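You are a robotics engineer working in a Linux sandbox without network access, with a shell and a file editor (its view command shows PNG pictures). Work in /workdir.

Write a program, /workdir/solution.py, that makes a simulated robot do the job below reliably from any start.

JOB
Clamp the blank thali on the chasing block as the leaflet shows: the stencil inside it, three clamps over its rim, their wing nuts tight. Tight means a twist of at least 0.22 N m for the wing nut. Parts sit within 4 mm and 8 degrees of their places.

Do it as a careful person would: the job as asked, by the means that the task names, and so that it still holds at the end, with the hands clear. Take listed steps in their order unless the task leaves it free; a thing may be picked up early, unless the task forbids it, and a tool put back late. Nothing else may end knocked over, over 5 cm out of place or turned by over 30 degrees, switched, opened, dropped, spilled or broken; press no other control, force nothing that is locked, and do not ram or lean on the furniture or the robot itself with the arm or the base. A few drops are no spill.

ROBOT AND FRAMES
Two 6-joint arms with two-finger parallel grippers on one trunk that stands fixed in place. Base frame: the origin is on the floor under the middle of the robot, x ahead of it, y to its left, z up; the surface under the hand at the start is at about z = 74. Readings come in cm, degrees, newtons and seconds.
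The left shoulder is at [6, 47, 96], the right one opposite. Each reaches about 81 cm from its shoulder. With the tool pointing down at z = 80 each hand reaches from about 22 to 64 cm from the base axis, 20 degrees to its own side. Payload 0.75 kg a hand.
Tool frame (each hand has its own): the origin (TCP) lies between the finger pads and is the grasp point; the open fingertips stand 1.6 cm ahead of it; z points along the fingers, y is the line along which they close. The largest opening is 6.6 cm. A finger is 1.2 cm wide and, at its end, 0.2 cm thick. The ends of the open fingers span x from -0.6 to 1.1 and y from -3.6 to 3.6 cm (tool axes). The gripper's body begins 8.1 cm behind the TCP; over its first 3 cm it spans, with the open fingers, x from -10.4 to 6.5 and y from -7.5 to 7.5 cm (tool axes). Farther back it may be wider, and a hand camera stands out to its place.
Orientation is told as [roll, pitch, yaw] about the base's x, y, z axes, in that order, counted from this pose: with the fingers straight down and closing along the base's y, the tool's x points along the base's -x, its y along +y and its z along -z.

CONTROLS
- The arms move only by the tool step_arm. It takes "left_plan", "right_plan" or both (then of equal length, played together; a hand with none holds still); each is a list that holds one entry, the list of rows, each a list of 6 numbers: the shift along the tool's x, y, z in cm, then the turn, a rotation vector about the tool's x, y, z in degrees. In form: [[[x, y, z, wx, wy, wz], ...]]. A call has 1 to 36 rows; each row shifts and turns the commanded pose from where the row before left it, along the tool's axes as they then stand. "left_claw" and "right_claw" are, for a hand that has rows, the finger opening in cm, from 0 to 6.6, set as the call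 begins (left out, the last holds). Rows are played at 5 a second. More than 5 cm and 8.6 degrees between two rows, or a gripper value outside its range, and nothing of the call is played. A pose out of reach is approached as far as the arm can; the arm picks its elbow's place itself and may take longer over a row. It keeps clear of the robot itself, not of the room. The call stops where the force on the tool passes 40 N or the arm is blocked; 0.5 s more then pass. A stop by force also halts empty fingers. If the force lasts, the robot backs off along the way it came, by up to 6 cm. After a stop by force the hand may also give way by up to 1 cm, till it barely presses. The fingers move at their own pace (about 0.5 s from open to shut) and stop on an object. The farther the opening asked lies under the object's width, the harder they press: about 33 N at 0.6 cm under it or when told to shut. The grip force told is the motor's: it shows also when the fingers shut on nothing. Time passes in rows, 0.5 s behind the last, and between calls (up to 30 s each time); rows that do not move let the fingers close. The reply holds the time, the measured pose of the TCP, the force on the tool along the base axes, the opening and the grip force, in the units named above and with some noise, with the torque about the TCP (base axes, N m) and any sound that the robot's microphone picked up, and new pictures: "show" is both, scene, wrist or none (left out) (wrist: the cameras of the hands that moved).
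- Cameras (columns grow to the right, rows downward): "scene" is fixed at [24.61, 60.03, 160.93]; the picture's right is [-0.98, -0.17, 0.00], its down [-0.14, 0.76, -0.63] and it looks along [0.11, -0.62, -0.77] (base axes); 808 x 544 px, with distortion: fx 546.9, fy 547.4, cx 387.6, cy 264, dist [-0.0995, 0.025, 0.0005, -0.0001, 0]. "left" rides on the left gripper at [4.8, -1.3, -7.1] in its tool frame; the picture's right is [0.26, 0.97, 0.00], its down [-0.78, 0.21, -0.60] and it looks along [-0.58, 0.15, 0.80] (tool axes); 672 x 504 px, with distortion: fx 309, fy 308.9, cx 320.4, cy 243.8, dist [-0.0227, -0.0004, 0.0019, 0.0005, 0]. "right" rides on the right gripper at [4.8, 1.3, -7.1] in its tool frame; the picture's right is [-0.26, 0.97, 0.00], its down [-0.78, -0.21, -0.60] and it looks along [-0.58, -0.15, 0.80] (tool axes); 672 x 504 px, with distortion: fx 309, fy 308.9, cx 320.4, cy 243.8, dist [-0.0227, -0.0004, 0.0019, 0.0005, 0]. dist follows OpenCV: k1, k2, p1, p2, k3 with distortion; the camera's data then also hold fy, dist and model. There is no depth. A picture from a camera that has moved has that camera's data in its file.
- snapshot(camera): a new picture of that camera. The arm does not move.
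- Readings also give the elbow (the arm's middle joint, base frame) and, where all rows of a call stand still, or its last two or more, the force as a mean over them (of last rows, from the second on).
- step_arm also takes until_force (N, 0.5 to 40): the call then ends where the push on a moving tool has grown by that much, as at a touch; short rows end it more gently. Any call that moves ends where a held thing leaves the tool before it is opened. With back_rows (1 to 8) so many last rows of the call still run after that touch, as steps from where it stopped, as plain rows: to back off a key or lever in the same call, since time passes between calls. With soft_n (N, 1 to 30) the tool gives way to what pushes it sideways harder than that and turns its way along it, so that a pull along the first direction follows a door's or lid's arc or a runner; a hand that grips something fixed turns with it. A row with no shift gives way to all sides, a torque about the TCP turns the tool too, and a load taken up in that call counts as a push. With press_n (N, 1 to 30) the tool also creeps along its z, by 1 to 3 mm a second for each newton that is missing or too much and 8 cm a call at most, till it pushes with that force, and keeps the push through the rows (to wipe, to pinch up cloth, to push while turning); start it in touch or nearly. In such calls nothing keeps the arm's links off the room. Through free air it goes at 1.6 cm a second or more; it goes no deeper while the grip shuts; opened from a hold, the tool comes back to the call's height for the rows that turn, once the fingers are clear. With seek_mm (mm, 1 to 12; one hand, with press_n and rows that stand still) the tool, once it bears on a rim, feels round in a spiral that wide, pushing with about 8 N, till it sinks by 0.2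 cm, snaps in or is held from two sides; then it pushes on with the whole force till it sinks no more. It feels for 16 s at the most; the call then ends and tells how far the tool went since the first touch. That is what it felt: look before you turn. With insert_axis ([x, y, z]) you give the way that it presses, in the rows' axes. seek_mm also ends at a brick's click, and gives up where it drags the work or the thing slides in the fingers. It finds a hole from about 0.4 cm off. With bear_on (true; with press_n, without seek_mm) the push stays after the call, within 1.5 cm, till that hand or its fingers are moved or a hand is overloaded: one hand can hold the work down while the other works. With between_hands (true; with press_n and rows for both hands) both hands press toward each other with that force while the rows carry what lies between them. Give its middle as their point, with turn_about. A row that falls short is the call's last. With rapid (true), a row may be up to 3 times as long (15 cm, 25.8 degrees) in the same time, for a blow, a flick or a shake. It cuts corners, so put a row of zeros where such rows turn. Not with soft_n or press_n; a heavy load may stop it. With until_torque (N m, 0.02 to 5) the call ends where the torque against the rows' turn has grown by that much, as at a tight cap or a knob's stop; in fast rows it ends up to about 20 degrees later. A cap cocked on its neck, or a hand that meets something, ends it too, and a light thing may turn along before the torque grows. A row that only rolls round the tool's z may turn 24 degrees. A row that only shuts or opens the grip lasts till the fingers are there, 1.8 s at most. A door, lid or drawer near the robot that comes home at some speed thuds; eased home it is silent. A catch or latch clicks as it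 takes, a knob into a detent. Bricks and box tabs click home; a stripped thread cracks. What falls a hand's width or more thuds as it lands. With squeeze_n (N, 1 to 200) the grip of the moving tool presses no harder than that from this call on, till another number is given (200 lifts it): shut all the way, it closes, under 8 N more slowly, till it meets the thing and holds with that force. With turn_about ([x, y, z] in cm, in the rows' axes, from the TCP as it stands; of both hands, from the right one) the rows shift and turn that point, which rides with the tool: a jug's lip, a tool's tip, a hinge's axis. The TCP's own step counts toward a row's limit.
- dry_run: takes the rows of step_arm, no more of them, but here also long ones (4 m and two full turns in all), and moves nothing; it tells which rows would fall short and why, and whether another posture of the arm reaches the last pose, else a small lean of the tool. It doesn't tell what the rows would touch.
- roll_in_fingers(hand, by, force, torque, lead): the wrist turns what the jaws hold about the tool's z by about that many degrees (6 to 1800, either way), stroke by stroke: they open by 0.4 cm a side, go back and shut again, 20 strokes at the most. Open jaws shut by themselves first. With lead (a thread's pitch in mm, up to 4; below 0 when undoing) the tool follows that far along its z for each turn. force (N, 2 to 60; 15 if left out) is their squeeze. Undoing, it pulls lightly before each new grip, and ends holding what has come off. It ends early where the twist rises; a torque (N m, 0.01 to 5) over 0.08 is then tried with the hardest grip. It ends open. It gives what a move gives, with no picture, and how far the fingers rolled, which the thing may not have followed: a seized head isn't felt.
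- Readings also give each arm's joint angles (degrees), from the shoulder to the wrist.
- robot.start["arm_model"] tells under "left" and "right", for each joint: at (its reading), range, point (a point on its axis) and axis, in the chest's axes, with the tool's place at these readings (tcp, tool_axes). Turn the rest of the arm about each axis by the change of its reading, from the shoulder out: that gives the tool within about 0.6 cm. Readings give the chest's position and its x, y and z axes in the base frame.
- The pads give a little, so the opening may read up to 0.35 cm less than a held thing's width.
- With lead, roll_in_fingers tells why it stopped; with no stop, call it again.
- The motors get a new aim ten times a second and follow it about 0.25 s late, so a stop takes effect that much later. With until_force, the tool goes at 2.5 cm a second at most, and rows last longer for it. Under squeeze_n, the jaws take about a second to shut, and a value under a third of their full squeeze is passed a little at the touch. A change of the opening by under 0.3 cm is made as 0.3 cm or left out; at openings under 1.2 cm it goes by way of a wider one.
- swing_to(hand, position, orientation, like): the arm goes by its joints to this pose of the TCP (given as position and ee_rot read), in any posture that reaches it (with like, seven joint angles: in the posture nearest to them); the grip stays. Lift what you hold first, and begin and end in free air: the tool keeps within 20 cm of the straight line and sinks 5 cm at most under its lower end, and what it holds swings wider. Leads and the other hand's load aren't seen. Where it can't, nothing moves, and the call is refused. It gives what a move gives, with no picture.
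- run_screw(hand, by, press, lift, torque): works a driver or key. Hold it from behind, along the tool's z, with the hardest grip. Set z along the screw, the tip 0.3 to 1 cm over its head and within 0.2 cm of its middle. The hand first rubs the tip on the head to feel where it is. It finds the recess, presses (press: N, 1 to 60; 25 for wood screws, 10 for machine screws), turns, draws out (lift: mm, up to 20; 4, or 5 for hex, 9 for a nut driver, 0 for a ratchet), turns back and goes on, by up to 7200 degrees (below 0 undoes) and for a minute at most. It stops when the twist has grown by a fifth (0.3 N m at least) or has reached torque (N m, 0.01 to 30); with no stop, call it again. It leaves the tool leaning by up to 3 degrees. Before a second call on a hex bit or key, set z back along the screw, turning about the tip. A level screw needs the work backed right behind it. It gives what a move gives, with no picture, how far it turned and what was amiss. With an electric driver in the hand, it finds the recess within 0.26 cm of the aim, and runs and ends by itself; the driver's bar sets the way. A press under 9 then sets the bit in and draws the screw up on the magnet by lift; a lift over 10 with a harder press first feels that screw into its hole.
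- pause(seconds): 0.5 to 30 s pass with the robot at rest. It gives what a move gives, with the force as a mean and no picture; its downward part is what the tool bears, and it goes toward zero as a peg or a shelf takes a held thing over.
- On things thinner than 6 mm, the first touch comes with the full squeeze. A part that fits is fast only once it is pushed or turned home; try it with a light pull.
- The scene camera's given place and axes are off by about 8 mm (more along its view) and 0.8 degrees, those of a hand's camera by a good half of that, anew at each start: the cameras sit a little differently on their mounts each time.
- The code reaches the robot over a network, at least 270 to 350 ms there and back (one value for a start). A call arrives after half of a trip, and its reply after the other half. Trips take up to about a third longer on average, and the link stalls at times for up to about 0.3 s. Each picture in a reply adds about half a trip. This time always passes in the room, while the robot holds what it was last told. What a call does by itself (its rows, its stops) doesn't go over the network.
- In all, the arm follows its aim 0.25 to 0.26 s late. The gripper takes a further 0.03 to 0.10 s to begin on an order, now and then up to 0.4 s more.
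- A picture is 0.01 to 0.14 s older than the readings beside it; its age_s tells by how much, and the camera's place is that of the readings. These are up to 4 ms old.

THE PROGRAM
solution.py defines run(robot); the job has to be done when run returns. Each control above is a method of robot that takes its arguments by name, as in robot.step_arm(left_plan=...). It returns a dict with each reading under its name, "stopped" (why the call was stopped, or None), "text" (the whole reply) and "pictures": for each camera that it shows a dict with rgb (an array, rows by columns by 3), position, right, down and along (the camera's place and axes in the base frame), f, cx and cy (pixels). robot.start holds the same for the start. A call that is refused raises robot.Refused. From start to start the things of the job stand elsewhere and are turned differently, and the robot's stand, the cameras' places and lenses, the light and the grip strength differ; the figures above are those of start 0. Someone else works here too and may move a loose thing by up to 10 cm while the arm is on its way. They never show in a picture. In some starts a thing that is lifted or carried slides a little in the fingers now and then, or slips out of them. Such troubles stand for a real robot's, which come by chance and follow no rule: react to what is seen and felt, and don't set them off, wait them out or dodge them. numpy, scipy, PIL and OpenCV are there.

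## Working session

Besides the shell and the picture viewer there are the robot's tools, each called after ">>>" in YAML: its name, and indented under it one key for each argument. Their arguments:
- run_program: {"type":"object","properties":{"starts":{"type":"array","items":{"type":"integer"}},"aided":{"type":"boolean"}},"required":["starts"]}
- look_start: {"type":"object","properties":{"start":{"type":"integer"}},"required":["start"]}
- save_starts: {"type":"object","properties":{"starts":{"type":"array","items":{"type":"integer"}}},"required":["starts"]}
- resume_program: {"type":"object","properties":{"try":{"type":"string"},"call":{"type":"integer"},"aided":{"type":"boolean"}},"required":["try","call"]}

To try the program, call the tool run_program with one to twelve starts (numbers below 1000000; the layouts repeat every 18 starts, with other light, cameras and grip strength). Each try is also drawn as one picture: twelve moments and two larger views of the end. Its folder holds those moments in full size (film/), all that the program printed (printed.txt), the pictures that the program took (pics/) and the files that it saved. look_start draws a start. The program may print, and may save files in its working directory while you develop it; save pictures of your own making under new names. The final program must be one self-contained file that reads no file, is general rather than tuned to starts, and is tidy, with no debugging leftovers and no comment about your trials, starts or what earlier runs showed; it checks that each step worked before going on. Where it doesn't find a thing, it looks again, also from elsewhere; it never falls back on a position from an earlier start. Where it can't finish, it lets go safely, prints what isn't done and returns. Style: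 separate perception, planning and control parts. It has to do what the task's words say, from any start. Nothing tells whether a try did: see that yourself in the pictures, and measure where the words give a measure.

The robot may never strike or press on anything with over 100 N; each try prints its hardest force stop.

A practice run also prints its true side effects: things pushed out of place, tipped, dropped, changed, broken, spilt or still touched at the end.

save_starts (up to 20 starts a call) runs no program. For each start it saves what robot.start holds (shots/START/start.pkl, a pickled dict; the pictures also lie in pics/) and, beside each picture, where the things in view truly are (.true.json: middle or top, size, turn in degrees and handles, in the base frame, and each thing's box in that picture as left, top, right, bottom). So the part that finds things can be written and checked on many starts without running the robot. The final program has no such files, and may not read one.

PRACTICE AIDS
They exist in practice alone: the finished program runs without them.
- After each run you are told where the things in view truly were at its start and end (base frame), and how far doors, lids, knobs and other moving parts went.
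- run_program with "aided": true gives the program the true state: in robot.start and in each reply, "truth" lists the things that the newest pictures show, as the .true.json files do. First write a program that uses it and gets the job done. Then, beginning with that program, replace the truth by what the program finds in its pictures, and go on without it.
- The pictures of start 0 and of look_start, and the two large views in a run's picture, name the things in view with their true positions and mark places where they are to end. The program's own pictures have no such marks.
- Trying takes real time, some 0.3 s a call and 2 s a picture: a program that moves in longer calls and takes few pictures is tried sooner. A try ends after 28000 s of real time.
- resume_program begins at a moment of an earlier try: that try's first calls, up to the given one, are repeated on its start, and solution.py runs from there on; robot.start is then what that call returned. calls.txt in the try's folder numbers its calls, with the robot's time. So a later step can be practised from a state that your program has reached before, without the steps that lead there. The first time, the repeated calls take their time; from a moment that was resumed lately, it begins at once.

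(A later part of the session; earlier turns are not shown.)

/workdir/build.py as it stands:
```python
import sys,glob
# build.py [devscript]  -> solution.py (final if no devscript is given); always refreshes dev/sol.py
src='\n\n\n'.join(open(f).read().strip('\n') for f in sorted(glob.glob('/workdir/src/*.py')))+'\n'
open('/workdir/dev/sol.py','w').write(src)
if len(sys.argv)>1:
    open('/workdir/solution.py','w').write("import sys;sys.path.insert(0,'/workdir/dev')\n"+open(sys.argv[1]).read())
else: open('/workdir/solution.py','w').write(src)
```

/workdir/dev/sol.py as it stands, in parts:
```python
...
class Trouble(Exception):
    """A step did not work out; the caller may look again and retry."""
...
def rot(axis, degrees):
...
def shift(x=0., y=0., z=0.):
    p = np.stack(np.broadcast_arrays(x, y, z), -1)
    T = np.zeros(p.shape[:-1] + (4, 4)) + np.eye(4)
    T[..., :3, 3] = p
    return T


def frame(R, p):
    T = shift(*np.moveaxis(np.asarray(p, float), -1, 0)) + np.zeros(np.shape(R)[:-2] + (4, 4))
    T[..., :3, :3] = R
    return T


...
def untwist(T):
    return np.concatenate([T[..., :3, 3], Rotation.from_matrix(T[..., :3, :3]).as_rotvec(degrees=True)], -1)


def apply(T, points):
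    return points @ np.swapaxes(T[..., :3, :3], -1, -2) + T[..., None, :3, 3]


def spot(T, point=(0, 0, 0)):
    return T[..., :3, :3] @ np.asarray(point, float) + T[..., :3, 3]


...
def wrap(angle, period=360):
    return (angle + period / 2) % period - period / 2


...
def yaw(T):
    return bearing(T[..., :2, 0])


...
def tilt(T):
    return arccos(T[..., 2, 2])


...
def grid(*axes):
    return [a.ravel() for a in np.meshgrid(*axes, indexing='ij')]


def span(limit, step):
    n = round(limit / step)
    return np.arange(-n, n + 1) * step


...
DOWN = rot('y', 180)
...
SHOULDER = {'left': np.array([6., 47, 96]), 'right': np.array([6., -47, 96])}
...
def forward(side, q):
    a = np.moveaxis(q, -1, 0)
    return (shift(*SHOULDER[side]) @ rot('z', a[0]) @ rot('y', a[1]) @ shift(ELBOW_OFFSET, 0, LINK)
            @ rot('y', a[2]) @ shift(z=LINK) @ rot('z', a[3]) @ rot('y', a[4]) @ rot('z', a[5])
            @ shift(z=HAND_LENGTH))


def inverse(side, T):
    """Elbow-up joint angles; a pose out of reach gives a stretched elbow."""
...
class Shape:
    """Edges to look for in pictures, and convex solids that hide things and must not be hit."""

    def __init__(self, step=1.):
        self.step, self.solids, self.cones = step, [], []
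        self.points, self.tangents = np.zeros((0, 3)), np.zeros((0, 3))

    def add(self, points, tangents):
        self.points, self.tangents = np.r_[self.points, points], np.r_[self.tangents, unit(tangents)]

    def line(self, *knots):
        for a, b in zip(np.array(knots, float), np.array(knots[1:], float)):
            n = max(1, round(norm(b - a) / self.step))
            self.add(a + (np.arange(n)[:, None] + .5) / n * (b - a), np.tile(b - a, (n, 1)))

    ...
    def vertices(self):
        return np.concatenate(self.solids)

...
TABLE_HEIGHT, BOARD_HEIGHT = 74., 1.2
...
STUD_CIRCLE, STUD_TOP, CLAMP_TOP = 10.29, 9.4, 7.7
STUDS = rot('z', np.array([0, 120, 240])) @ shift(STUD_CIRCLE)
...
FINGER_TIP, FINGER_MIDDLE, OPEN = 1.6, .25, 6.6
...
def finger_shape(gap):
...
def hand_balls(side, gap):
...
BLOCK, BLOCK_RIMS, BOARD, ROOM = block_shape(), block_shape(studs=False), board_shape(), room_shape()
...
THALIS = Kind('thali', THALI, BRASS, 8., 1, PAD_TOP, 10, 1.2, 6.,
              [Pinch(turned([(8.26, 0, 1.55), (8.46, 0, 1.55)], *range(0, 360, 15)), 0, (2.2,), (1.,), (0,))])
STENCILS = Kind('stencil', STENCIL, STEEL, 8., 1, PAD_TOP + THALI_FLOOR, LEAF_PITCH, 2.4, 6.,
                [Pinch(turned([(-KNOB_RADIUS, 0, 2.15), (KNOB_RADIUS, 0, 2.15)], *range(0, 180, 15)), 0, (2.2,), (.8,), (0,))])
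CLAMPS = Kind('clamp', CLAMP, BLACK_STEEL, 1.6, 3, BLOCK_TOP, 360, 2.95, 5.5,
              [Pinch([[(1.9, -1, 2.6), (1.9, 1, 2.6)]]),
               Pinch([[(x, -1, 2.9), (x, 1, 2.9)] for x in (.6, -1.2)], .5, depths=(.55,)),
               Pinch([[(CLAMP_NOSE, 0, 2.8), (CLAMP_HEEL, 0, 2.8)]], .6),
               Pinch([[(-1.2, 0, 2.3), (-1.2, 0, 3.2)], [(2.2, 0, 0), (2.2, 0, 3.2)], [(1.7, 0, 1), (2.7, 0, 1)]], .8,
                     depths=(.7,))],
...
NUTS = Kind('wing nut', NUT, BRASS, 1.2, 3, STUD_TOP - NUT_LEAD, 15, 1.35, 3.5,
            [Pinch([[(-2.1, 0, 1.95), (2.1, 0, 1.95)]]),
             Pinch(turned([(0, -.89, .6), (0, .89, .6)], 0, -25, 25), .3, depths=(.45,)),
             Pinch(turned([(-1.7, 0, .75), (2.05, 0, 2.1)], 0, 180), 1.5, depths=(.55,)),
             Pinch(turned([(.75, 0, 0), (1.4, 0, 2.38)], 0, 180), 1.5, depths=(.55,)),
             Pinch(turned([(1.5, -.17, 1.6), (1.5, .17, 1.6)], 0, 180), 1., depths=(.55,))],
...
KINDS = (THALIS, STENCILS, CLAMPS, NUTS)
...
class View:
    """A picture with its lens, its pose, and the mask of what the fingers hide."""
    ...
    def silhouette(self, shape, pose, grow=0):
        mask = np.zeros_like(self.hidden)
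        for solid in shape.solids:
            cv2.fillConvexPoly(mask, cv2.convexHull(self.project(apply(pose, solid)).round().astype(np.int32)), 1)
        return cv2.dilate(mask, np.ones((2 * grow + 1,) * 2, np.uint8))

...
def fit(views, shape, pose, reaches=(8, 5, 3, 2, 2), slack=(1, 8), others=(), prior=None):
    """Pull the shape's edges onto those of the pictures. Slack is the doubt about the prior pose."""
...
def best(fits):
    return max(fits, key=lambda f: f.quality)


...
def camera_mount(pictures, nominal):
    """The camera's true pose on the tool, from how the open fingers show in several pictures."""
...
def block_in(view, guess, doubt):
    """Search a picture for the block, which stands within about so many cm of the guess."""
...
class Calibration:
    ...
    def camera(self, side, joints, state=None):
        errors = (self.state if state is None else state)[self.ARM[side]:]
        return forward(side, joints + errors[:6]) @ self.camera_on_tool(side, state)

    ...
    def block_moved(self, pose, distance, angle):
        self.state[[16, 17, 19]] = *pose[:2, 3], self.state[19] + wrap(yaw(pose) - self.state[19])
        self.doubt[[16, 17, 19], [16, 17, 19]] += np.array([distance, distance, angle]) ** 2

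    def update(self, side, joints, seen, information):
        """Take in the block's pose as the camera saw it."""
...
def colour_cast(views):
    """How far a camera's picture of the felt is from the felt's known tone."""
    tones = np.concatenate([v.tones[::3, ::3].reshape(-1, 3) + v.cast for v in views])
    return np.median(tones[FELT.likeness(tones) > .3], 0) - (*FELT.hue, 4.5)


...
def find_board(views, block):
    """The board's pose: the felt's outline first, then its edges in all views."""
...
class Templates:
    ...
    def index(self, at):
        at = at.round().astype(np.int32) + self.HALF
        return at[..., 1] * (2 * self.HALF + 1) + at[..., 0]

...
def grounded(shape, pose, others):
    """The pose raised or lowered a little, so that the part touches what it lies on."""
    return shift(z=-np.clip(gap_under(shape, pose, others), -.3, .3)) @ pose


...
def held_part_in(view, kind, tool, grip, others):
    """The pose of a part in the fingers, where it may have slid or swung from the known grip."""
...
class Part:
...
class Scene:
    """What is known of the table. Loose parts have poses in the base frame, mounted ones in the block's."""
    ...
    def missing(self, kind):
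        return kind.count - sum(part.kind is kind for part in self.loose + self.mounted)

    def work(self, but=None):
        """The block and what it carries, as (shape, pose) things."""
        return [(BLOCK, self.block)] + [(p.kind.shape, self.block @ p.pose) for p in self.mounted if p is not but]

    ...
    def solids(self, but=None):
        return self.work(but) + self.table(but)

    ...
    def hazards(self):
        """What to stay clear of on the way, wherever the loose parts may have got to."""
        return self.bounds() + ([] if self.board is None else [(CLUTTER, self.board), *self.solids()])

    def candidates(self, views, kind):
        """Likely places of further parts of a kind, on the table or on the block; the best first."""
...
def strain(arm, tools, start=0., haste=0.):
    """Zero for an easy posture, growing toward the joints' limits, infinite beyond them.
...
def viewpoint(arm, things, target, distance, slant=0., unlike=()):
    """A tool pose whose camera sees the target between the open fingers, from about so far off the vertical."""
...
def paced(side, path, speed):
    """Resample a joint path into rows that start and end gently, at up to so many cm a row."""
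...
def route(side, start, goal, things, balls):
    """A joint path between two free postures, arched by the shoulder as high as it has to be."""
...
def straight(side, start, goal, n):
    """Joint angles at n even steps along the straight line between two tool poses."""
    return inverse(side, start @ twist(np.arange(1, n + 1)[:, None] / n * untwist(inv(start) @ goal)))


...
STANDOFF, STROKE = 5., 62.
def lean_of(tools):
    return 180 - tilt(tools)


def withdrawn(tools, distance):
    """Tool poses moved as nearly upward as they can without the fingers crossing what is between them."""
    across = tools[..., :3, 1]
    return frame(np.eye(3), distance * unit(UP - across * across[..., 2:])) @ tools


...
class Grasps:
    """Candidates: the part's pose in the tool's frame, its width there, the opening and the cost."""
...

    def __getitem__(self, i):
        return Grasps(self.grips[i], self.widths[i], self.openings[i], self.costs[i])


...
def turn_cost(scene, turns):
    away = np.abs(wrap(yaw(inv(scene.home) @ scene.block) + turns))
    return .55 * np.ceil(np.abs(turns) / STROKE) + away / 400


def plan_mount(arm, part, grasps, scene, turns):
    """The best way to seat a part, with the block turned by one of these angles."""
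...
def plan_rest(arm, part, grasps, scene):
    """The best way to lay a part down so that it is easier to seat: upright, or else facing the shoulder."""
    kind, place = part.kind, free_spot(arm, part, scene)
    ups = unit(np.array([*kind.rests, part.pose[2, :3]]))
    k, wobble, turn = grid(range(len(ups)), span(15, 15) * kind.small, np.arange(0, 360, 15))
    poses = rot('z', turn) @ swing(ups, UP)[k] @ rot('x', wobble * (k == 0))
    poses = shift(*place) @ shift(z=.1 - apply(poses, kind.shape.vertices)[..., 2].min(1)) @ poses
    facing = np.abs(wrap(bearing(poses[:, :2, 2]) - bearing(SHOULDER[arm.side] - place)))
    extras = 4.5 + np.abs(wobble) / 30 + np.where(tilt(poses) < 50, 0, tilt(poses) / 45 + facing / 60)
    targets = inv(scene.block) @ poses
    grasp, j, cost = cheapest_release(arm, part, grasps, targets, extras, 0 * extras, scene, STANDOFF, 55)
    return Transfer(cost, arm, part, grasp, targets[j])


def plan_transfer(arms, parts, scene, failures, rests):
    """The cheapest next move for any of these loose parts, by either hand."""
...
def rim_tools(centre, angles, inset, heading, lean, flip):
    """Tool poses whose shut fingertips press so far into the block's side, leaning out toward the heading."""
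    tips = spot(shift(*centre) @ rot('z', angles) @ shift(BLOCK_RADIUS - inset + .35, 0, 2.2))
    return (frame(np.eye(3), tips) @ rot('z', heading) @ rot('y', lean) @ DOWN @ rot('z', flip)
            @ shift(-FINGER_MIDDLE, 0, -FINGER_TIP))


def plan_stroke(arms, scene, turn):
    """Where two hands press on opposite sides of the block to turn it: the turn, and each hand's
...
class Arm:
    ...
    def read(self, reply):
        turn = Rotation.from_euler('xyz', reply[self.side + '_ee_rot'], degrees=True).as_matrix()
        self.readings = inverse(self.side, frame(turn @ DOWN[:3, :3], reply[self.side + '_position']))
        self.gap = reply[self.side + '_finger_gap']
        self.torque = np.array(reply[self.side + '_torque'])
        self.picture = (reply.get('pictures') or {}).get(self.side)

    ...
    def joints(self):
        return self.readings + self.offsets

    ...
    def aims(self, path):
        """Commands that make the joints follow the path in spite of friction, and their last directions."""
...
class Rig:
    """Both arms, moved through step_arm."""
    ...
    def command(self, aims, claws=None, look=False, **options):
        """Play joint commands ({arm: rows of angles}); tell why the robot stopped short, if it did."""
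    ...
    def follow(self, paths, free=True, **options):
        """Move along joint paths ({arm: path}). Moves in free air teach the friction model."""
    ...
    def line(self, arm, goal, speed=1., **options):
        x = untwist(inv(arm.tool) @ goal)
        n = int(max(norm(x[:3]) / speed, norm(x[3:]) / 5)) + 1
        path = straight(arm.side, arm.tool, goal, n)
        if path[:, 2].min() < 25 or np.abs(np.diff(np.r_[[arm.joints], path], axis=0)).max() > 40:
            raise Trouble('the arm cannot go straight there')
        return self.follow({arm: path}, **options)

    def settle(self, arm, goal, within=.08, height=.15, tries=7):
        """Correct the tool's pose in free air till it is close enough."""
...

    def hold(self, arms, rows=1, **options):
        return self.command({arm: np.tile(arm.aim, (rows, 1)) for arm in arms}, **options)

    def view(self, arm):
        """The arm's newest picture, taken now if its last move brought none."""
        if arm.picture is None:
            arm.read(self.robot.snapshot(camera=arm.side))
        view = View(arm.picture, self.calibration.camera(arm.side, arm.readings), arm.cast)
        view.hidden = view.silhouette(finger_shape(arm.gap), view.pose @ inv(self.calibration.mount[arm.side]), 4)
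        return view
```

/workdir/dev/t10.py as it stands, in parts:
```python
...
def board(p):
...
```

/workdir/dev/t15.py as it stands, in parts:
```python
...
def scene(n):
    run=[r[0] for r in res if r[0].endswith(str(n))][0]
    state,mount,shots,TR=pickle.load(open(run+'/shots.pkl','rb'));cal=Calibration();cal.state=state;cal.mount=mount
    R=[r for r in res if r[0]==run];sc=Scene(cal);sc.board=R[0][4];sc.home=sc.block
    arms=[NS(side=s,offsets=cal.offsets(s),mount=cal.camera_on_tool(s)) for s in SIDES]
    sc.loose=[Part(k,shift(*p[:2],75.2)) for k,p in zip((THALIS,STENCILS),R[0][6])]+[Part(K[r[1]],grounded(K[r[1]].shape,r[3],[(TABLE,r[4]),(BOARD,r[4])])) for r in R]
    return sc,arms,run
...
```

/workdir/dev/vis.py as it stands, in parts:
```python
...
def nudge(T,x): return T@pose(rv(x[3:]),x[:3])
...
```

```bash
cd /workdir && python3 - <<'EOF'
p='src/g_tasks.py';s=open(p).read()
s=s.replace("np.where(tilt(poses) < 50, 0, tilt(poses) / 45 + facing / 60)","np.where(tilt(poses) < 50, 0, (tilt(poses) / 80) ** 4 + facing / 60)")
s+='''

def plan_fork(arms, scene, nut):
    """Which hand straddles a nut's wings to run it down, the block's turn for that, and the tool's attitude."""
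    turn, heading, lean = grid(span(180, 15), np.arange(0, 360, 20), np.arange(0, 33, 4))
    attitudes = rot('z', heading) @ rot('y', lean) @ DOWN
    tools = fork_tools(scene.block @ rot('z', turn), nut.stud, attitudes)
    costs = []
    for arm in arms:
        unrolled = forward(arm.side, inverse(arm.side, tools) * (1, 1, 1, 1, 1, 0))
        costs.append(strain(arm, unrolled) + strain(arm, shift(z=STANDOFF) @ unrolled, arm.joints, 1 / 2000)
                     + (lean / 17) ** 2 + turn_cost(scene, turn))
    if not np.isfinite(np.min(costs)):
        raise Trouble('no hand can turn that nut')
    hand, i = np.unravel_index(np.argmin(costs), np.shape(costs))
    return arms[hand], turn[i], attitudes[i]


def fork_tools(block, stud, attitude):
    return frame(attitude[..., :3, :3], spot(block @ STUDS[stud], (0, 0, CLAMP_TOP + 1.7))) @ shift(z=.75 - FINGER_TIP)
'''
open(p,'w').write(s)
EOF
cat > src/i_job.py <<'EOF'
# ======================================================================================
# The job
# ======================================================================================

SURVEY = ((30, 38), (50, 38), (50, 20), (30, 20), (28, 2), (46, 2))
PARKING = {side: shift(29, np.sign(place[1]) * 41, 102) @ DOWN for side, place in SHOULDER.items()}
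SQUEEZE, FORK_GAP, FORK_PLAY, FORK_END, TIGHT = 1.4, 2.5, 50, 125, .6


def note(*words):
    pass


class Eyes:
    """Moves the hands about in free air, and keeps the scene up to date with their cameras."""

    def __init__(self, rig):
        self.rig, self.arms, self.calibration = rig, list(rig.arms.values()), rig.calibration
        self.scene = Scene(rig.calibration)

    def travel(self, arm, goal, load=None, alone=True, **options):
        for other in self.arms:
            if alone and other is not arm:
                self.park(other)
        balls = hand_balls(arm.side, OPEN)
        if load is not None:
            balls = np.r_[balls, np.c_[load, np.full(len(load), .3)]]
        path = route(arm.side, arm.joints, inverse(arm.side, goal), self.scene.hazards(), balls)
        stop = self.rig.follow({arm: paced(arm.side, path, 3.5 if load is None else 2.2)}, **options)
        if stop:
            raise Trouble(f'stopped on the way: {stop}')

    def park(self, arm):
        if norm(spot(arm.tool) - spot(PARKING[arm.side])) > 4:
            self.travel(arm, PARKING[arm.side], alone=False)

    def look(self, arm, target, distance, slant=0., earlier=()):
        eyes = [spot(view.pose) for view in earlier]
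        goal = viewpoint(arm, self.scene.hazards(), np.array(target, float), distance, slant, eyes)
        self.travel(arm, goal, claws={arm: OPEN}, look=True)
        return self.rig.view(arm)

    def survey(self, arm):
        outward = np.sign(SHOULDER[arm.side][1])
        return [self.look(arm, (x, y * outward, TABLE_HEIGHT + 1), 32) for x, y in SURVEY]

    def nearest_arm(self, place):
        return min(self.arms, key=lambda arm: norm(place - SHOULDER[arm.side]) + .3 * norm(place - spot(arm.tool)))

    def calibrate(self):
        """Learn the cameras' mounts and the joints' errors, and find the block and the board."""
        shots = []
        for arm in self.arms:
            self.park(arm)
        for arm in self.arms[::-1]:
            outward, mine, pictures = np.sign(SHOULDER[arm.side][1]), [], [self.rig.robot.start['pictures'][arm.side]]
            for x, y in SURVEY:
                mine.append((self.look(arm, (x, y * outward, TABLE_HEIGHT + 1), 32), arm.readings))
                pictures.append(arm.picture)
            self.calibration.mount[arm.side], quality = camera_mount(pictures, self.calibration.mount[arm.side])
            arm.cast = colour_cast([view for view, _ in mine])
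            if self.scene.home is None:
                found = block_in(self.rig.view(arm), shift(46, 0, TABLE_HEIGHT + BOARD_HEIGHT), 22)
                self.calibration.block_moved(found.pose, 10, 30)
                self.scene.home = found.pose
            views = []
            for distance, slant in ((34, 10), (28, 30), (24, 30), (28, 40), (24, 30)):
                views.append(self.look(arm, spot(self.scene.block, (0, 0, 4)), distance, slant, views))
                mine.append((views[-1], arm.readings))
                self.sight_block(arm, views[-1], search=len(views) < 3)
            shots += [(arm, view, readings) for view, readings in mine]
        views = [self.rig.reposed(*shot) for shot in shots]
        self.scene.board, self.scene.home = find_board(views, self.scene.block).pose, self.scene.block
        return views

    def sight_block(self, arm, view, hiding=(), search=False):
        """The block's pose as this view shows it. The sighting also refines the calibration."""
        block, others = self.scene.block, self.scene.work()[1:] + list(hiding)
        found = best(fit([view], BLOCK, block, reaches, (.6, 2), others) for reaches in ((14, 10, 7, 4, 3, 2), (5, 3, 2, 2)))
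        if search and found.quality < .72:
            pose = block_in(view, block, 12).pose
            pose = pose @ rot('z', -120 * round(yaw(inv(block) @ pose) / 120))
            others = [(shape, pose @ inv(block) @ place) for shape, place in others]
            found = best([found, fit([view], BLOCK, pose, (5, 3, 2, 2), (.6, 2), others)])
        note('block', found.quality, found.count, untwist(inv(block) @ found.pose))
        if found.quality > .5 and found.count > 40:
            self.calibration.update(arm.side, arm.readings, inv(view.pose) @ found.pose, found.information)
        return found

    def find_block(self, arm, moved=False):
        views = []
        for _ in range(4):
            views.append(self.look(arm, spot(self.scene.block, (0, 0, 4)), 26, 25, views))
            if moved:
                self.calibration.block_moved(self.scene.block, 3, 15)
            if self.sight_block(arm, views[-1], search=True).quality > .6:
                return
        raise Trouble('the block is not where it was')

    def inspect(self, kind, place):
        """Look closely at a place; a part of this kind that lies there joins the loose ones."""
        arm, views = self.nearest_arm(place), []
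        for slant in (0, 35, 35, 25, 45, 15):
            views.append(self.look(arm, place, 16 if kind.small else 24, slant, views))
            if len(views) >= 3:
                found = (small_part_in if kind.small else disc_in)(views, kind, place, self.scene.solids())
                note('inspect', kind.name, place, found.quality, spot(found.pose), tilt(found.pose))
                if not .3 < found.quality < .58:
                    break
        if found.quality > .48:
            self.scene.loose.append(Part(kind, grounded(kind.shape, found.pose, self.scene.solids())))

    def take_stock(self, views):
        for kind in KINDS:
            for place in self.scene.candidates(views, kind)[:self.scene.missing(kind) + 3]:
                known = any(p.kind is kind and norm((p.middle - place)[:2]) < 2.6 for p in self.scene.loose)
                if self.scene.missing(kind) and not known:
                    self.inspect(kind, place)

    def restock(self, kind):
        views = []
        for arm in self.arms[::1 if kind in (THALIS, NUTS) else -1]:
            if self.scene.missing(kind):
                views += self.survey(arm)
                self.take_stock(views)


class Job:
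    """The leaflet's steps, each checked, with recovery from whatever goes wrong on the way."""

    def __init__(self, robot):
        self.rig = Rig(robot)
        self.eyes = Eyes(self.rig)
        self.arms, self.scene = self.eyes.arms, self.eyes.scene
        self.failures, self.rests, self.carried = [], 0, None

    # ---- turning the block ----

    def turn_block(self, turn, within=7.):
        goal = yaw(self.scene.block) + turn
        for _ in range(10):
            left = wrap(goal - yaw(self.scene.block))
            if abs(left) < within:
                return
            self.stroke(left / np.ceil(abs(left) / (STROKE + 5)))
        raise Trouble('the block does not turn')

    def stroke(self, turn):
        """Press on the block's side with both hands and carry it round, back toward its own place."""
        block = self.scene.block
        turn, hands = plan_stroke(self.arms, self.scene, turn)
        share = np.r_[[0] * 4, np.linspace(0, 1, int(abs(turn) / 4) + 3), [1] * 5]
        inset = np.r_[-.4, .1, .6, 1.1, np.full(len(share) - 7, SQUEEZE), .7, 0, -1]
        centres = spot(block) + share[:, None] * (spot(self.scene.home) - spot(block)) * (1, 1, 0)
        paths = {}
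        for arm, (angle, attitude) in zip(self.arms, hands):
            outside = rim_tools(spot(block), angle, -1, *attitude)
            self.eyes.travel(arm, shift(z=9) @ outside, alone=False, claws={arm: 0})
            self.rig.line(arm, outside, 2.)
            paths[arm] = inverse(arm.side, rim_tools(centres.T, angle + share * turn, inset, *attitude))
        stop = self.rig.follow(paths, free=False)
        self.rig.follow({arm: straight(arm.side, arm.tool, shift(z=9) @ arm.tool, 5) for arm in self.arms})
        self.rig.calibration.block_moved(self.scene.home @ rot('z', yaw(inv(self.scene.home) @ block) + .9 * turn), 1, 5)
        self.eyes.find_block(self.arms[1], moved=True)
        note('stroke', turn, stop, untwist(inv(block) @ self.scene.block), untwist(inv(self.scene.home) @ self.scene.block))

    # ---- moving a part ----

    def advance(self, kind):
        """One try at getting a further part of this kind onto its seat."""
        self.eyes.restock(kind)
        parts = [part for part in self.scene.loose if part.kind is kind]
        plan = plan_transfer(self.arms, parts, self.scene, self.failures, 2 * self.rests)
        if plan.arm is None:
            self.scene.loose = [part for part in self.scene.loose if part not in parts]
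            raise Trouble(f'no {kind.name} within reach')
        note('PLAN', kind.name, plan.arm.side, plan.cost, 'seated', plan.seated, 'turn', plan.turn, 'at', plan.part.middle, tilt(plan.part.pose),
             'width', plan.grasp.widths, 'leans', lean_of(plan.part.pose @ inv(plan.grasp.grips)), lean_of(plan.target @ inv(plan.grasp.grips)))
        self.turn_block(plan.turn)
        self.pick(plan.arm, plan.part, plan.grasp)
        if plan.seated:
            self.mount(plan.arm, plan.part)
        else:
            self.lay_down(plan.arm, plan.part)

    def pick(self, arm, part, grasp):
        kind, tool = part.kind, part.pose @ inv(grasp.grips)
        self.failures.append(tool)
        self.eyes.travel(arm, withdrawn(tool, STANDOFF), claws={arm: grasp.openings}, look=True)
        self.scene.loose.remove(part)
        seen = fit([self.rig.view(arm)], kind.shape, part.pose, (10, 6, 4, 3, 2), (.3, 2), self.scene.solids())
        change = spot(seen.pose @ inv(part.pose) @ tool) - spot(tool)
        note('pre', seen.quality, change)
        if seen.quality < .42 or norm(change) > .8:
            self.failures.pop()
            raise Trouble(f'the {kind.name} is no longer there')
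        tool = shift(*change) @ tool
        self.rig.line(arm, withdrawn(tool, 1.5), 1.2)
        self.rig.settle(arm, withdrawn(tool, 1.5), .15, .3, 3)
        self.rig.line(arm, tool, .6, free=False)
        note('down', spot(arm.tool) - spot(tool))
        self.rig.nudge(arm, tool)
        note('down', spot(arm.tool) - spot(tool))
        part.pose = shift(*change) @ part.pose
        self.carried = Grasps(inv(arm.tool) @ part.pose, grasp.widths, grasp.openings, 0.)[None]
        self.rig.hold([arm], 4, claws={arm: 0})
        note('gap', arm.gap, grasp.widths)
        self.rig.line(arm, shift(z=STANDOFF + 1) @ arm.tool, 1.2, look=True)
        self.check_grip(arm, part, self.rig.view(arm))
        self.failures.pop()

    def check_grip(self, arm, part, view):
        """Measure how the part lies in the fingers."""
        tool = view.pose @ inv(arm.mount)
        seen = held_part_in(view, part.kind, tool, self.carried.grips[0], ())
        note('grip', seen.quality, arm.gap, untwist(inv(self.carried.grips[0]) @ inv(tool) @ seen.pose))
        if seen.quality < .4 or (arm.gap < .4 and self.carried.widths[0] > .8):
            raise Trouble(f'the {part.kind.name} is not in the fingers')
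        self.carried.grips[0], part.pose = inv(tool) @ seen.pose, seen.pose
        return seen

    def carry(self, arm, part, pose):
        grip = self.carried.grips[0]
        self.eyes.travel(arm, pose @ inv(grip), apply(grip, part.kind.shape.vertices[::2]), look=True)

    def aim(self, arm, part, seat):
        """From one picture: the tool's pose that puts the part on its seat, and how far off the part is now."""
        view, tool = self.rig.view(arm), arm.tool
        held = self.check_grip(arm, part, view).pose
        block = self.eyes.sight_block(arm, view, [(part.kind.shape, held)])
        if block.quality < .4:
            raise Trouble('the block does not show')
        off = inv(block.pose @ seat) @ held
        if part.kind in (THALIS, NUTS):
            seat = seat @ rot('z', yaw(off))
            off = inv(block.pose @ seat) @ held
        note('aim', untwist(off))
        return arm.tool @ inv(tool) @ block.pose @ seat @ inv(self.carried.grips[0]), untwist(off)

    def mount(self, arm, part):
        kind = part.kind
        plan = plan_mount(arm, part, self.carried, self.scene, np.zeros(1))
        note('mount', plan.cost, plan.stud)
        if plan.cost > 9:
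            return self.lay_down(arm, part)
        self.carry(arm, part, self.scene.block @ shift(z=kind.entry) @ plan.target)
        goal, off = self.aim(arm, part, plan.target)
        for _ in range(4):
            self.rig.line(arm, shift(z=kind.hover + .4) @ goal, .8)
            for _ in range(3):
                self.rig.settle(arm, shift(z=kind.hover) @ goal)
                goal, off = self.aim(arm, part, plan.target)
                if norm(off[:2]) < .1 and norm(off[3:]) < 2.5:
                    break
            self.lower(arm, goal, kind.hover)
            goal, off = self.aim(arm, part, plan.target)
            if off[2] < .3 and norm(off[:2]) < .4:
                break
        else:
            raise Trouble(f'the {kind.name} does not go onto its seat')
        self.release(arm)
        self.check_seat(arm, kind, plan.target @ rot('z', yaw(inv(self.scene.block @ plan.target) @ part.pose) * (kind is NUTS)), plan.stud)

    def lower(self, arm, goal, height):
        """Go down in short steps, feeling sideways where the part does not follow."""
        bias = np.zeros(3)
        for level in np.linspace(height, -.1, int(height / 1.1) + 2)[1:]:
            target = shift(z=level) @ goal
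            for k in range(7):
                feel = spot(rot('z', 137 * k), (.12 * max(k - 1, 0) ** .5, 0, 0))
                self.rig.line(arm, shift(*bias + feel) @ target, .35, free=False)
                miss = spot(target) - spot(arm.tool)
                note('lower', level, miss)
                bias[:2] = np.clip(bias[:2] + .6 * miss[:2], -.4, .4)
                if miss[2] > -.42:
                    break
            else:
                return

    def release(self, arm):
        self.rig.hold([arm], 3, claws={arm: self.carried.openings[0]})
        self.carried = None
        self.rig.line(arm, withdrawn(arm.tool, STANDOFF + 1), 1.2)

    def lay_down(self, arm, part):
        plan = plan_rest(arm, part, self.carried, self.scene)
        if plan.grasp is None:
            raise Trouble(f'nowhere to lay the {part.kind.name} down')
        pose = self.scene.block @ plan.target
        self.rests += 1
        self.carry(arm, part, shift(z=STANDOFF) @ pose)
        self.check_grip(arm, part, self.rig.view(arm))
        self.rig.line(arm, shift(z=-.1) @ pose @ inv(self.carried.grips[0]), .8, free=False)
        self.release(arm)
        self.eyes.inspect(part.kind, spot(pose, part.kind.shape.middle))

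    def check_seat(self, arm, kind, seat, stud):
        """Look at a part that was let go on its seat; it counts as mounted only if it sits right."""
        views, others = [], self.scene.work()
        for slant in (25, 40):
            views.append(self.eyes.look(arm, spot(self.scene.block @ seat, kind.shape.middle), 17 if kind.small else 25, slant, views))
        block = fit(views, BLOCK, self.scene.block, (6, 4, 3, 2), (.3, 1), others[1:] + [(kind.shape, self.scene.block @ seat)]).pose
        turns = (-40, -20, 0, 20, 40) if kind is NUTS else (-8, 0, 8)
        seen = best(fit(views, kind.shape, block @ seat @ rot('z', turn), (10, 6, 4, 3, 2), (.4, 8), others) for turn in turns)
        off = inv(block @ seat) @ seen.pose
        note('SEAT', kind.name, seen.quality, untwist(off))
        askew = tilt(off) > (10 if kind is NUTS else 5 if kind.small else 1.5) or (kind in (STENCILS, CLAMPS) and abs(yaw(off)) > 6)
        if seen.quality < .45:
            raise Trouble(f'the {kind.name} is not on its seat')
        if askew or norm(off[:2, 3]) > .33 or off[2, 3] > .35:
            self.scene.loose.append(Part(kind, seen.pose))
            raise Trouble(f'the {kind.name} sits askew')
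        self.scene.mounted.append(Part(kind, seat @ off, stud))
        self.rests = 0

    # ---- tightening ----

    def tighten(self, nut):
        """Straddle the wings with the fingers and turn the nut by half turns, till it is tight."""
        arm, turn, attitude = plan_fork(self.arms, self.scene, nut)
        note('FORK', arm.side, turn, lean_of(attitude))
        self.turn_block(turn)
        tool = fork_tools(self.scene.block, nut.stud, attitude)
        roll = inverse(arm.side, tool)[5]
        square = wrap(roll + yaw(inv(tool) @ self.scene.block @ nut.pose) + 15, 180) - 15
        tool = tool @ rot('z', square - roll)
        self.eyes.travel(arm, shift(z=STANDOFF) @ tool, claws={arm: FORK_GAP}, look=True)
        seen = self.eyes.sight_block(arm, self.rig.view(arm))
        tool = fork_tools(self.scene.block, nut.stud, tool)
        self.rig.line(arm, shift(z=2.3) @ tool)
        for k in range(20):
            self.rig.settle(arm, shift(z=2.3) @ tool, .2, .3, 3)
            self.rig.line(arm, tool, .8, free=False)
            miss = spot(arm.tool) - spot(tool)
            stop = self.rig.roll(arm, FORK_END - arm.joints[5], 12, until_torque=.3)
            note('fork', k, miss, arm.joints[5], arm.torque, stop)
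            if stop:
                for _ in range(8):
                    self.rig.roll(arm, 2, 2)
                    note('  more', arm.joints[5], arm.aim[5] - arm.readings[5], arm.torque)
                    if abs(arm.torque[2]) > TIGHT:
                        nut.tight = True
                        break
            reached = arm.joints[5]
            self.rig.roll(arm, -35, 20)
            self.rig.line(arm, shift(z=2.3) @ arm.tool)
            if nut.tight:
                break
            square = wrap(reached - FORK_PLAY + 15, 180) - 15 if stop else reached - FORK_PLAY - 180
            self.rig.roll(arm, square - arm.joints[5], 22)
            tool = tool @ rot('z', square - inverse(arm.side, tool)[5])
        self.rig.line(arm, shift(z=3) @ arm.tool)
EOF
python3 - <<'EOF'
p='/workdir/src/h_control.py';s=open(p).read()
s=s.replace('''    def hold(self''','''    def nudge(self, arm, goal):
        """Correct what is left of an error where the fingers may be in touch, without pressing deeper."""
        miss = spot(goal) - spot(arm.tool)
        if norm(miss) > .12:
            self.line(arm, shift(*np.clip(.7 * miss, -.2, .2)) @ goal, free=False)

    def roll(self, arm, degrees, pace, **options):
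        """Turn the last joint alone, by so many degrees a row."""
        steps = np.linspace(0, degrees, int(abs(degrees) / pace) + 2)[1:]
        return self.command({arm: arm.aim + np.outer(steps, np.eye(6)[5])}, **options)

    def hold(self''')
i=s.index("        view = View(arm.picture")
s=s[:i]+'''        return self.posed(arm, arm.picture, arm.readings, arm.gap)

    def posed(self, arm, picture, readings, gap):
        view = View(picture, self.calibration.camera(arm.side, readings), arm.cast)
        view.hidden = view.silhouette(finger_shape(gap), view.pose @ inv(self.calibration.mount[arm.side]), 4)
        return view
'''
open(p,'w').write(s)
p='/workdir/src/i_job.py';s=open(p).read()
i=s.index("            outward, mine, pictures");j=s.index("            if self.scene.home is None")
s=s[:i]+'''            pictures = [self.rig.robot.start['pictures'][arm.side]]
            for _ in self.survey(arm):
                pictures.append(arm.picture)
                shots.append((arm, arm.picture, arm.readings, arm.gap))
            self.calibration.mount[arm.side], quality = camera_mount(pictures, self.calibration.mount[arm.side])
            arm.cast = colour_cast([View(picture, None) for picture in pictures[1:]])
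'''+s[j:]
s=s.replace("mine.append((views[-1], arm.readings))","shots.append((arm, arm.picture, arm.readings, arm.gap))").replace("            shots += [(arm, view, readings) for view, readings in mine]\n","").replace("self.rig.reposed(","self.rig.posed(")
s=s.replace("return [self.look(arm, (x, y * outward, TABLE_HEIGHT + 1), 32) for x, y in SURVEY]","return (self.look(arm, (x, y * outward, TABLE_HEIGHT + 1), 32) for x, y in SURVEY)")
s=s.replace("def __getitem__","def __getitem__")
open(p,'w').write(s)
p='/workdir/src/g_tasks.py';s=open(p).read()
s=s.replace("return Grasps(self.grips[i], self.widths[i], self.openings[i], self.costs[i])","return Grasps(*(np.asarray(values)[i] for values in (self.grips, self.widths, self.openings, self.costs)))")
open(p,'w').write(s)
EOF
cat > dev/dbg.py <<'EOF'
import sol,kin,pickle,time,traceback
from sol import *
np.set_printoptions(precision=2,suppress=True,linewidth=170)
def setup(robot,quiet=()):
    robot=kin.Rec(robot);log=open('notes.txt','w')
    def note(*w):
        s=f"{robot.n} "+' '.join(f'{x:.2f}' if isinstance(x,float) else str(x) for x in w)
        print(s,file=log,flush=True)
        if str(w[0]).isupper():print(s)
    sol.note=note
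    return robot,note
def tr(robot,name):
    return [(np.round(t['centre'],2).tolist(),t.get('yaw'),t.get('tilt')) for t in robot.last.get('truth',[]) if t['name']==name]
EOF
cat > dev/x2.py <<'EOF'
from dbg import *
def run(robot):
    robot,note=setup(robot);job=Job(robot)
    job.eyes.take_stock(job.eyes.calibrate())
    note('STOCK',[job.scene.missing(k) for k in KINDS],time.process_time())
    f=job.rig.follow
    def spy(paths,free=True,**kw):
        if len(paths)==2 and not free:
            n=len(list(paths.values())[0]);plans={a:a.aims(p)[0] for a,p in paths.items()}
            for lo,hi in((0,5),(5,n//2),(n//2,n-3),(n-3,n)):
                s=job.rig.command({a:p[lo:hi] for a,p in plans.items()})
                note(' part',s,*[x for a,p in paths.items() for x in(spot(a.tool)-spot(forward(a.side,p[hi-1])),robot.last[a.side+'_ft_force'])])
            return s
        return f(paths,free,**kw)
    job.rig.follow=spy
    job.turn_block(120);note('T',tr(robot,'chasing block'))
    job.turn_block(-120);note('T',tr(robot,'chasing block'))
EOF
python3 build.py dev/x2.py; cat > dev/n.sh <<'EOF'
# n.sh run-glob [grep-pattern] : notes of a run
for d in /workdir/runs/$1*; do echo "== ${d##*/}"; grep -E "${2:-.}" $d/notes.txt | sed 's/  */ /g; s/\[ /[/g' | cut -c1-${3:-200}; done
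EOF
chmod +x dev/n.sh
```

```text
(no output)
```

>>> run_program:
  starts: [0]
  aided: true

```text
start 0: the program crashed; ended at 569 s after 162 calls; force stops 2, the hardest at 42 N; side effects: none; picture: runs/017_start0/film.png
truly, at the start (base frame, cm): chasing block middle [40.7, -2.1, 79.9], turned -92.0 degrees; blank brass thali middle [47.6, 25.2, 76.2], turned -2.0 degrees; leaf stencil middle [49.0, -35.6, 76.9], turned 60.0 degrees; step clamp middle [36.0, -20.3, 75.8], turned 1.0 degrees; step clamp middle [25.7, -26.1, 75.8], turned 95.0 degrees; step clamp middle [25.6, -36.9, 75.1], turned -55.0 degrees; wing nut middle [24.5, 15.9, 75.0], turned -69.0 degrees; wing nut middle [23.0, 26.3, 74.8], turned -70.0 degrees; wing nut middle [31.1, 18.2, 76.0], turned -132.0 degrees; chasing set board middle [40.2, -2.0, 76.2], turned -92.0 degrees
truly, at the end (base frame, cm): chasing block middle [42.6, -1.5, 79.9], turned -83.0 degrees; blank brass thali middle [47.6, 25.2, 76.2], turned -2.0 degrees; leaf stencil middle [49.1, -35.5, 76.9], turned 60.0 degrees; step clamp middle [36.1, -20.3, 75.8], turned 1.0 degrees; step clamp middle [25.7, -26.1, 75.8], turned 95.0 degrees; step clamp middle [25.6, -36.9, 75.1], turned -55.0 degrees; wing nut middle [24.4, 15.9, 75.0], turned -69.0 degrees; wing nut middle [23.0, 26.3, 74.8], turned -70.0 degrees; wing nut middle [31.1, 18.2, 76.0], turned -132.0 degrees; chasing set board middle [40.3, -2.0, 76.2], turned -92.0 degrees; chasing block leaflet middle [72.0, 0.7, 87.3], turned -100.0 degrees
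52 STOCK [0, 0, 0, 0] 19.66
Traceback (most recent call last):
  File "solution.py", line 17, in run
    job.turn_block(120);note('T',tr(robot,'chasing block'))
    ~~~~~~~~~~~~~~^^^^^
  File "/workdir/dev/sol.py", line 1574, in turn_block
    raise Trouble('the block does not turn')
sol.Trouble: the block does not turn
```

```bash
cd /workdir && dev/n.sh 017 . | head -60; wc -l dev/sol.py src/*
```

```text
== 017_start0
9 block 0.90 380 [-0.06 -0.08 -0.51 -1.53 -0.53 -0.04]
10 block 0.75 325 [-0.06 0.09 0.12 0.22 -0.12 0.17]
11 block 0.79 273 [0.11 0.06 -0.03 0.21 -0.15 -0.09]
12 block 0.81 409 [-0.06 0.06 0.05 -0.29 -0.2 -0.03]
13 block 0.86 379 [-0.07 -0.06 -0.02 0.01 0.05 0.16]
22 block 0.90 379 [0.75 -0.42 -0.11 0.1 -1.18 -1.09]
23 block 0.76 382 [0.09 -0. 0.05 0.33 -0.27 -0.33]
24 block 0.82 293 [0.07 -0.07 0.03 0.28 0.1 0.13]
25 block 0.86 390 [0.06 0. -0.02 0.36 -0.11 0.13]
26 block 0.87 381 [-0.02 0.04 -0.03 -0.08 -0.18 0.19]
29 inspect thali [47.5 25.5 76.19] 0.70 [47.53 25.43 75.51] 0.54
33 inspect stencil [49. -35.25 76.19] 0.95 [49.17 -35.38 75.53] 0.07
36 inspect clamp [25. -25. 75.99] 0.83 [25.81 -25.25 74.52] 27.81
39 inspect clamp [24.75 -35.75 75.99] 0.80 [25.96 -37.03 73.62] 13.94
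42 inspect clamp [34.75 -20.5 75.99] 0.84 [36.9 -20.2 74.4] 27.94
46 inspect wing nut [25.25 16.25 75.99] 0.75 [25.23 16.41 76.09] 135.88
49 inspect wing nut [23. 25.75 75.99] 0.79 [21.74 26.07 75.22] 98.92
52 inspect wing nut [31.75 19. 75.99] 0.77 [31.92 17.56 76.36] 95.15
52 STOCK [0, 0, 0, 0] 19.66
57 part stopped in row 5 (right hand): the force on the tool passed its limit at 42 N (the readings are from after the stop); the commanded pose is now the measured one [0.99 1.26 -0.33] [1.2, 1.5, -0
58 part stopped in row 4 (right hand): the force on the tool passed its limit at 40 N (the readings are from after the stop); the commanded pose is now the measured one [5.87 0.16 -0.2 ] [-10.1, 5.3, 
59 part None [-0.28 0.68 -1.52] [3.6, 3.4, -8.9] [0.89 -1.57 -0.48] [-9.5, -17.4, 2.9]
60 part None [0.06 0.01 -0.31] [5.1, -6.5, -7.5] [-0.17 0.07 -0.22] [-10.7, -5.1, 2.6]
63 block 0.84 368 [1.65 -1.14 -0.04 -0.01 -0.09 -46.79]
63 stroke 60.00 None [1.88 0.67 -0.01 0. 0. 7.23] [1.88 0.67 -0.01 0. 0. 7.23]
68 part None [0.87 1. -0.27] [-2.9, 10.5, 4.2] [-0.16 -1.3 -1.04] [-14.9, -23.4, 5.2]
69 part None [0.78 1.51 -0.95] [11.1, 8.4, -6.5] [0.29 -0.98 -0.37] [-10.3, -14.3, 3.2]
70 part None [-0.6 0.85 -1.3 ] [3.7, 4.9, -9.0] [0.76 -1.11 -0.3 ] [-8.8, -10.6, 2.6]
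71 part None [-0.15 -0.07 -0.13] [6.7, -5.3, -7.1] [-0.21 -0.22 -0.48] [9.4, 5.3, -7.4]
74 block 0.87 374 [1.8 -0.77 -0.04 0.13 -0.09 -35.33]
74 stroke 39.47 None [-0.04 -0.02 -0.01 0. 0. 0.2 ] [1.84 0.65 -0.02 0. 0. 7.43]
79 part None [0.82 1.05 -0.38] [-6.6, 12.2, 3.9] [-0.07 -1.31 -1.13] [-15.6, -23.1, 4.7]
80 part None [0.6 1.52 -1.23] [10.8, 8.0, -7.2] [0.43 -0.98 -0.52] [-10.2, -13.6, 3.7]
81 part None [-0.62 0.87 -1.54] [4.2, 3.5, -9.4] [0.78 -1.12 -0.49] [-8.6, -11.6, 3.0]
82 part None [-0.14 -0.07 -0.37] [5.7, -5.5, -7.3] [-0.13 -0.15 -0.66] [10.0, 4.9, -7.2]
85 block 0.85 258 [1.77 -0.8 0. 0.03 -0.15 -35.26]
85 stroke 39.40 None [-0.02 -0.03 -0. 0. 0. 0.26] [1.83 0.61 -0.02 0. 0. 7.68]
90 part None [0.7 1.11 -0.3 ] [-3.3, 10.5, 3.2] [-0.17 -1.23 -0.95] [-16.4, -22.9, 5.1]
91 part None [0.83 1.53 -1.02] [10.7, 8.6, -7.2] [0.43 -0.98 -0.41] [-10.8, -14.4, 3.4]
92 part None [-0.62 0.85 -1.49] [4.4, 5.1, -9.1] [0.71 -1.13 -0.17] [-8.3, -12.3, 3.6]
93 part None [-0.24 -0.23 -0.14] [6.6, -6.0, -7.3] [-0.02 -0.06 -0.14] [8.7, 4.2, -6.3]
96 block 0.86 249 [1.76 -0.79 -0. -0.04 -0.15 -35.27]
96 stroke 39.31 None [-0.02 0.01 -0. 0. 0. 0.17] [1.81 0.62 -0.02 0. 0. 7.85]
101 part None [0.92 1.03 -0.31] [-5.0, 10.8, 4.3] [-0.13 -1.26 -0.99] [-16.0, -23.1, 4.6]
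102 part None [1.11 1.51 -1.2 ] [11.6, 8.0, -7.9] [0.33 -0.98 -0.39] [-10.8, -15.1, 2.7]
103 part None [0.42 1.51 -1.69] [5.9, 12.5, -8.6] [0.7 -1.15 -0.32] [-8.0, -11.1, 2.4]
104 part None [0.11 -0.19 -0.32] [7.3, -5.4, -8.0] [0.01 -0.04 -0.18] [9.1, 5.4, -6.7]
107 block 0.85 266 [1.75 -0.79 -0. 0.01 -0.1 -35.3 ]
107 stroke 39.25 None [-0. -0.01 -0. 0. 0. 0.07] [1.81 0.61 -0.03 0. 0. 7.92]
112 part None [0.74 1.06 -0.21] [-5.0, 11.7, 4.1] [-0.18 -1.25 -1.02] [-14.4, -23.3, 5.3]
113 part None [0.86 1.51 -1.03] [11.5, 8.0, -6.4] [0.41 -0.98 -0.56] [-10.9, -14.0, 3.4]
114 part None [-0.55 0.93 -1.55] [3.2, 6.5, -9.0] [0.79 -1.12 -0.41] [-8.9, -11.2, 3.5]
115 part None [-0.13 -0.12 -0.22] [6.3, -5.8, -7.0] [0.08 -0.01 -0.18] [9.8, 5.5, -6.9]
118 block 0.85 257 [1.73 -0.78 0.01 0.03 -0.08 -35.36]
118 stroke 39.23 None [-0.02 -0. -0. 0. 0. -0.02] [1.79 0.61 -0.03 0. 0. 7.9 ]
123 part None [0.66 1.14 -0.46] [-5.5, 12.8, 4.1] [-0.21 -1.23 -0.79] [-13.9, -21.1, 5.1]
124 part None [0.82 1.51 -1.37] [11.8, 8.2, -7.2] [0.22 -0.97 -0.41] [-10.3, -14.1, 3.5]
125 part None [-0.62 0.9 -1.7 ] [2.2, 7.7, -8.1] [0.57 -1.16 -0.27] [-8.7, -12.5, 2.5]
126 part None [-0.1 -0.22 -0.44] [7.1, -5.4, -6.4] [-0.07 -0.06 -0.22] [9.2, 4.8, -7.5]
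  1780 dev/sol.py
    17 src/a_head.py
   114 src/b_geometry.py
   329 src/c_models.py
   248 src/d_perception.py
   249 src/e_finding.py
    87 src/f_planning.py
   206 src/g_tasks.py
   163 src/h_control.py
   351 src/i_job.py
  3544 total
```

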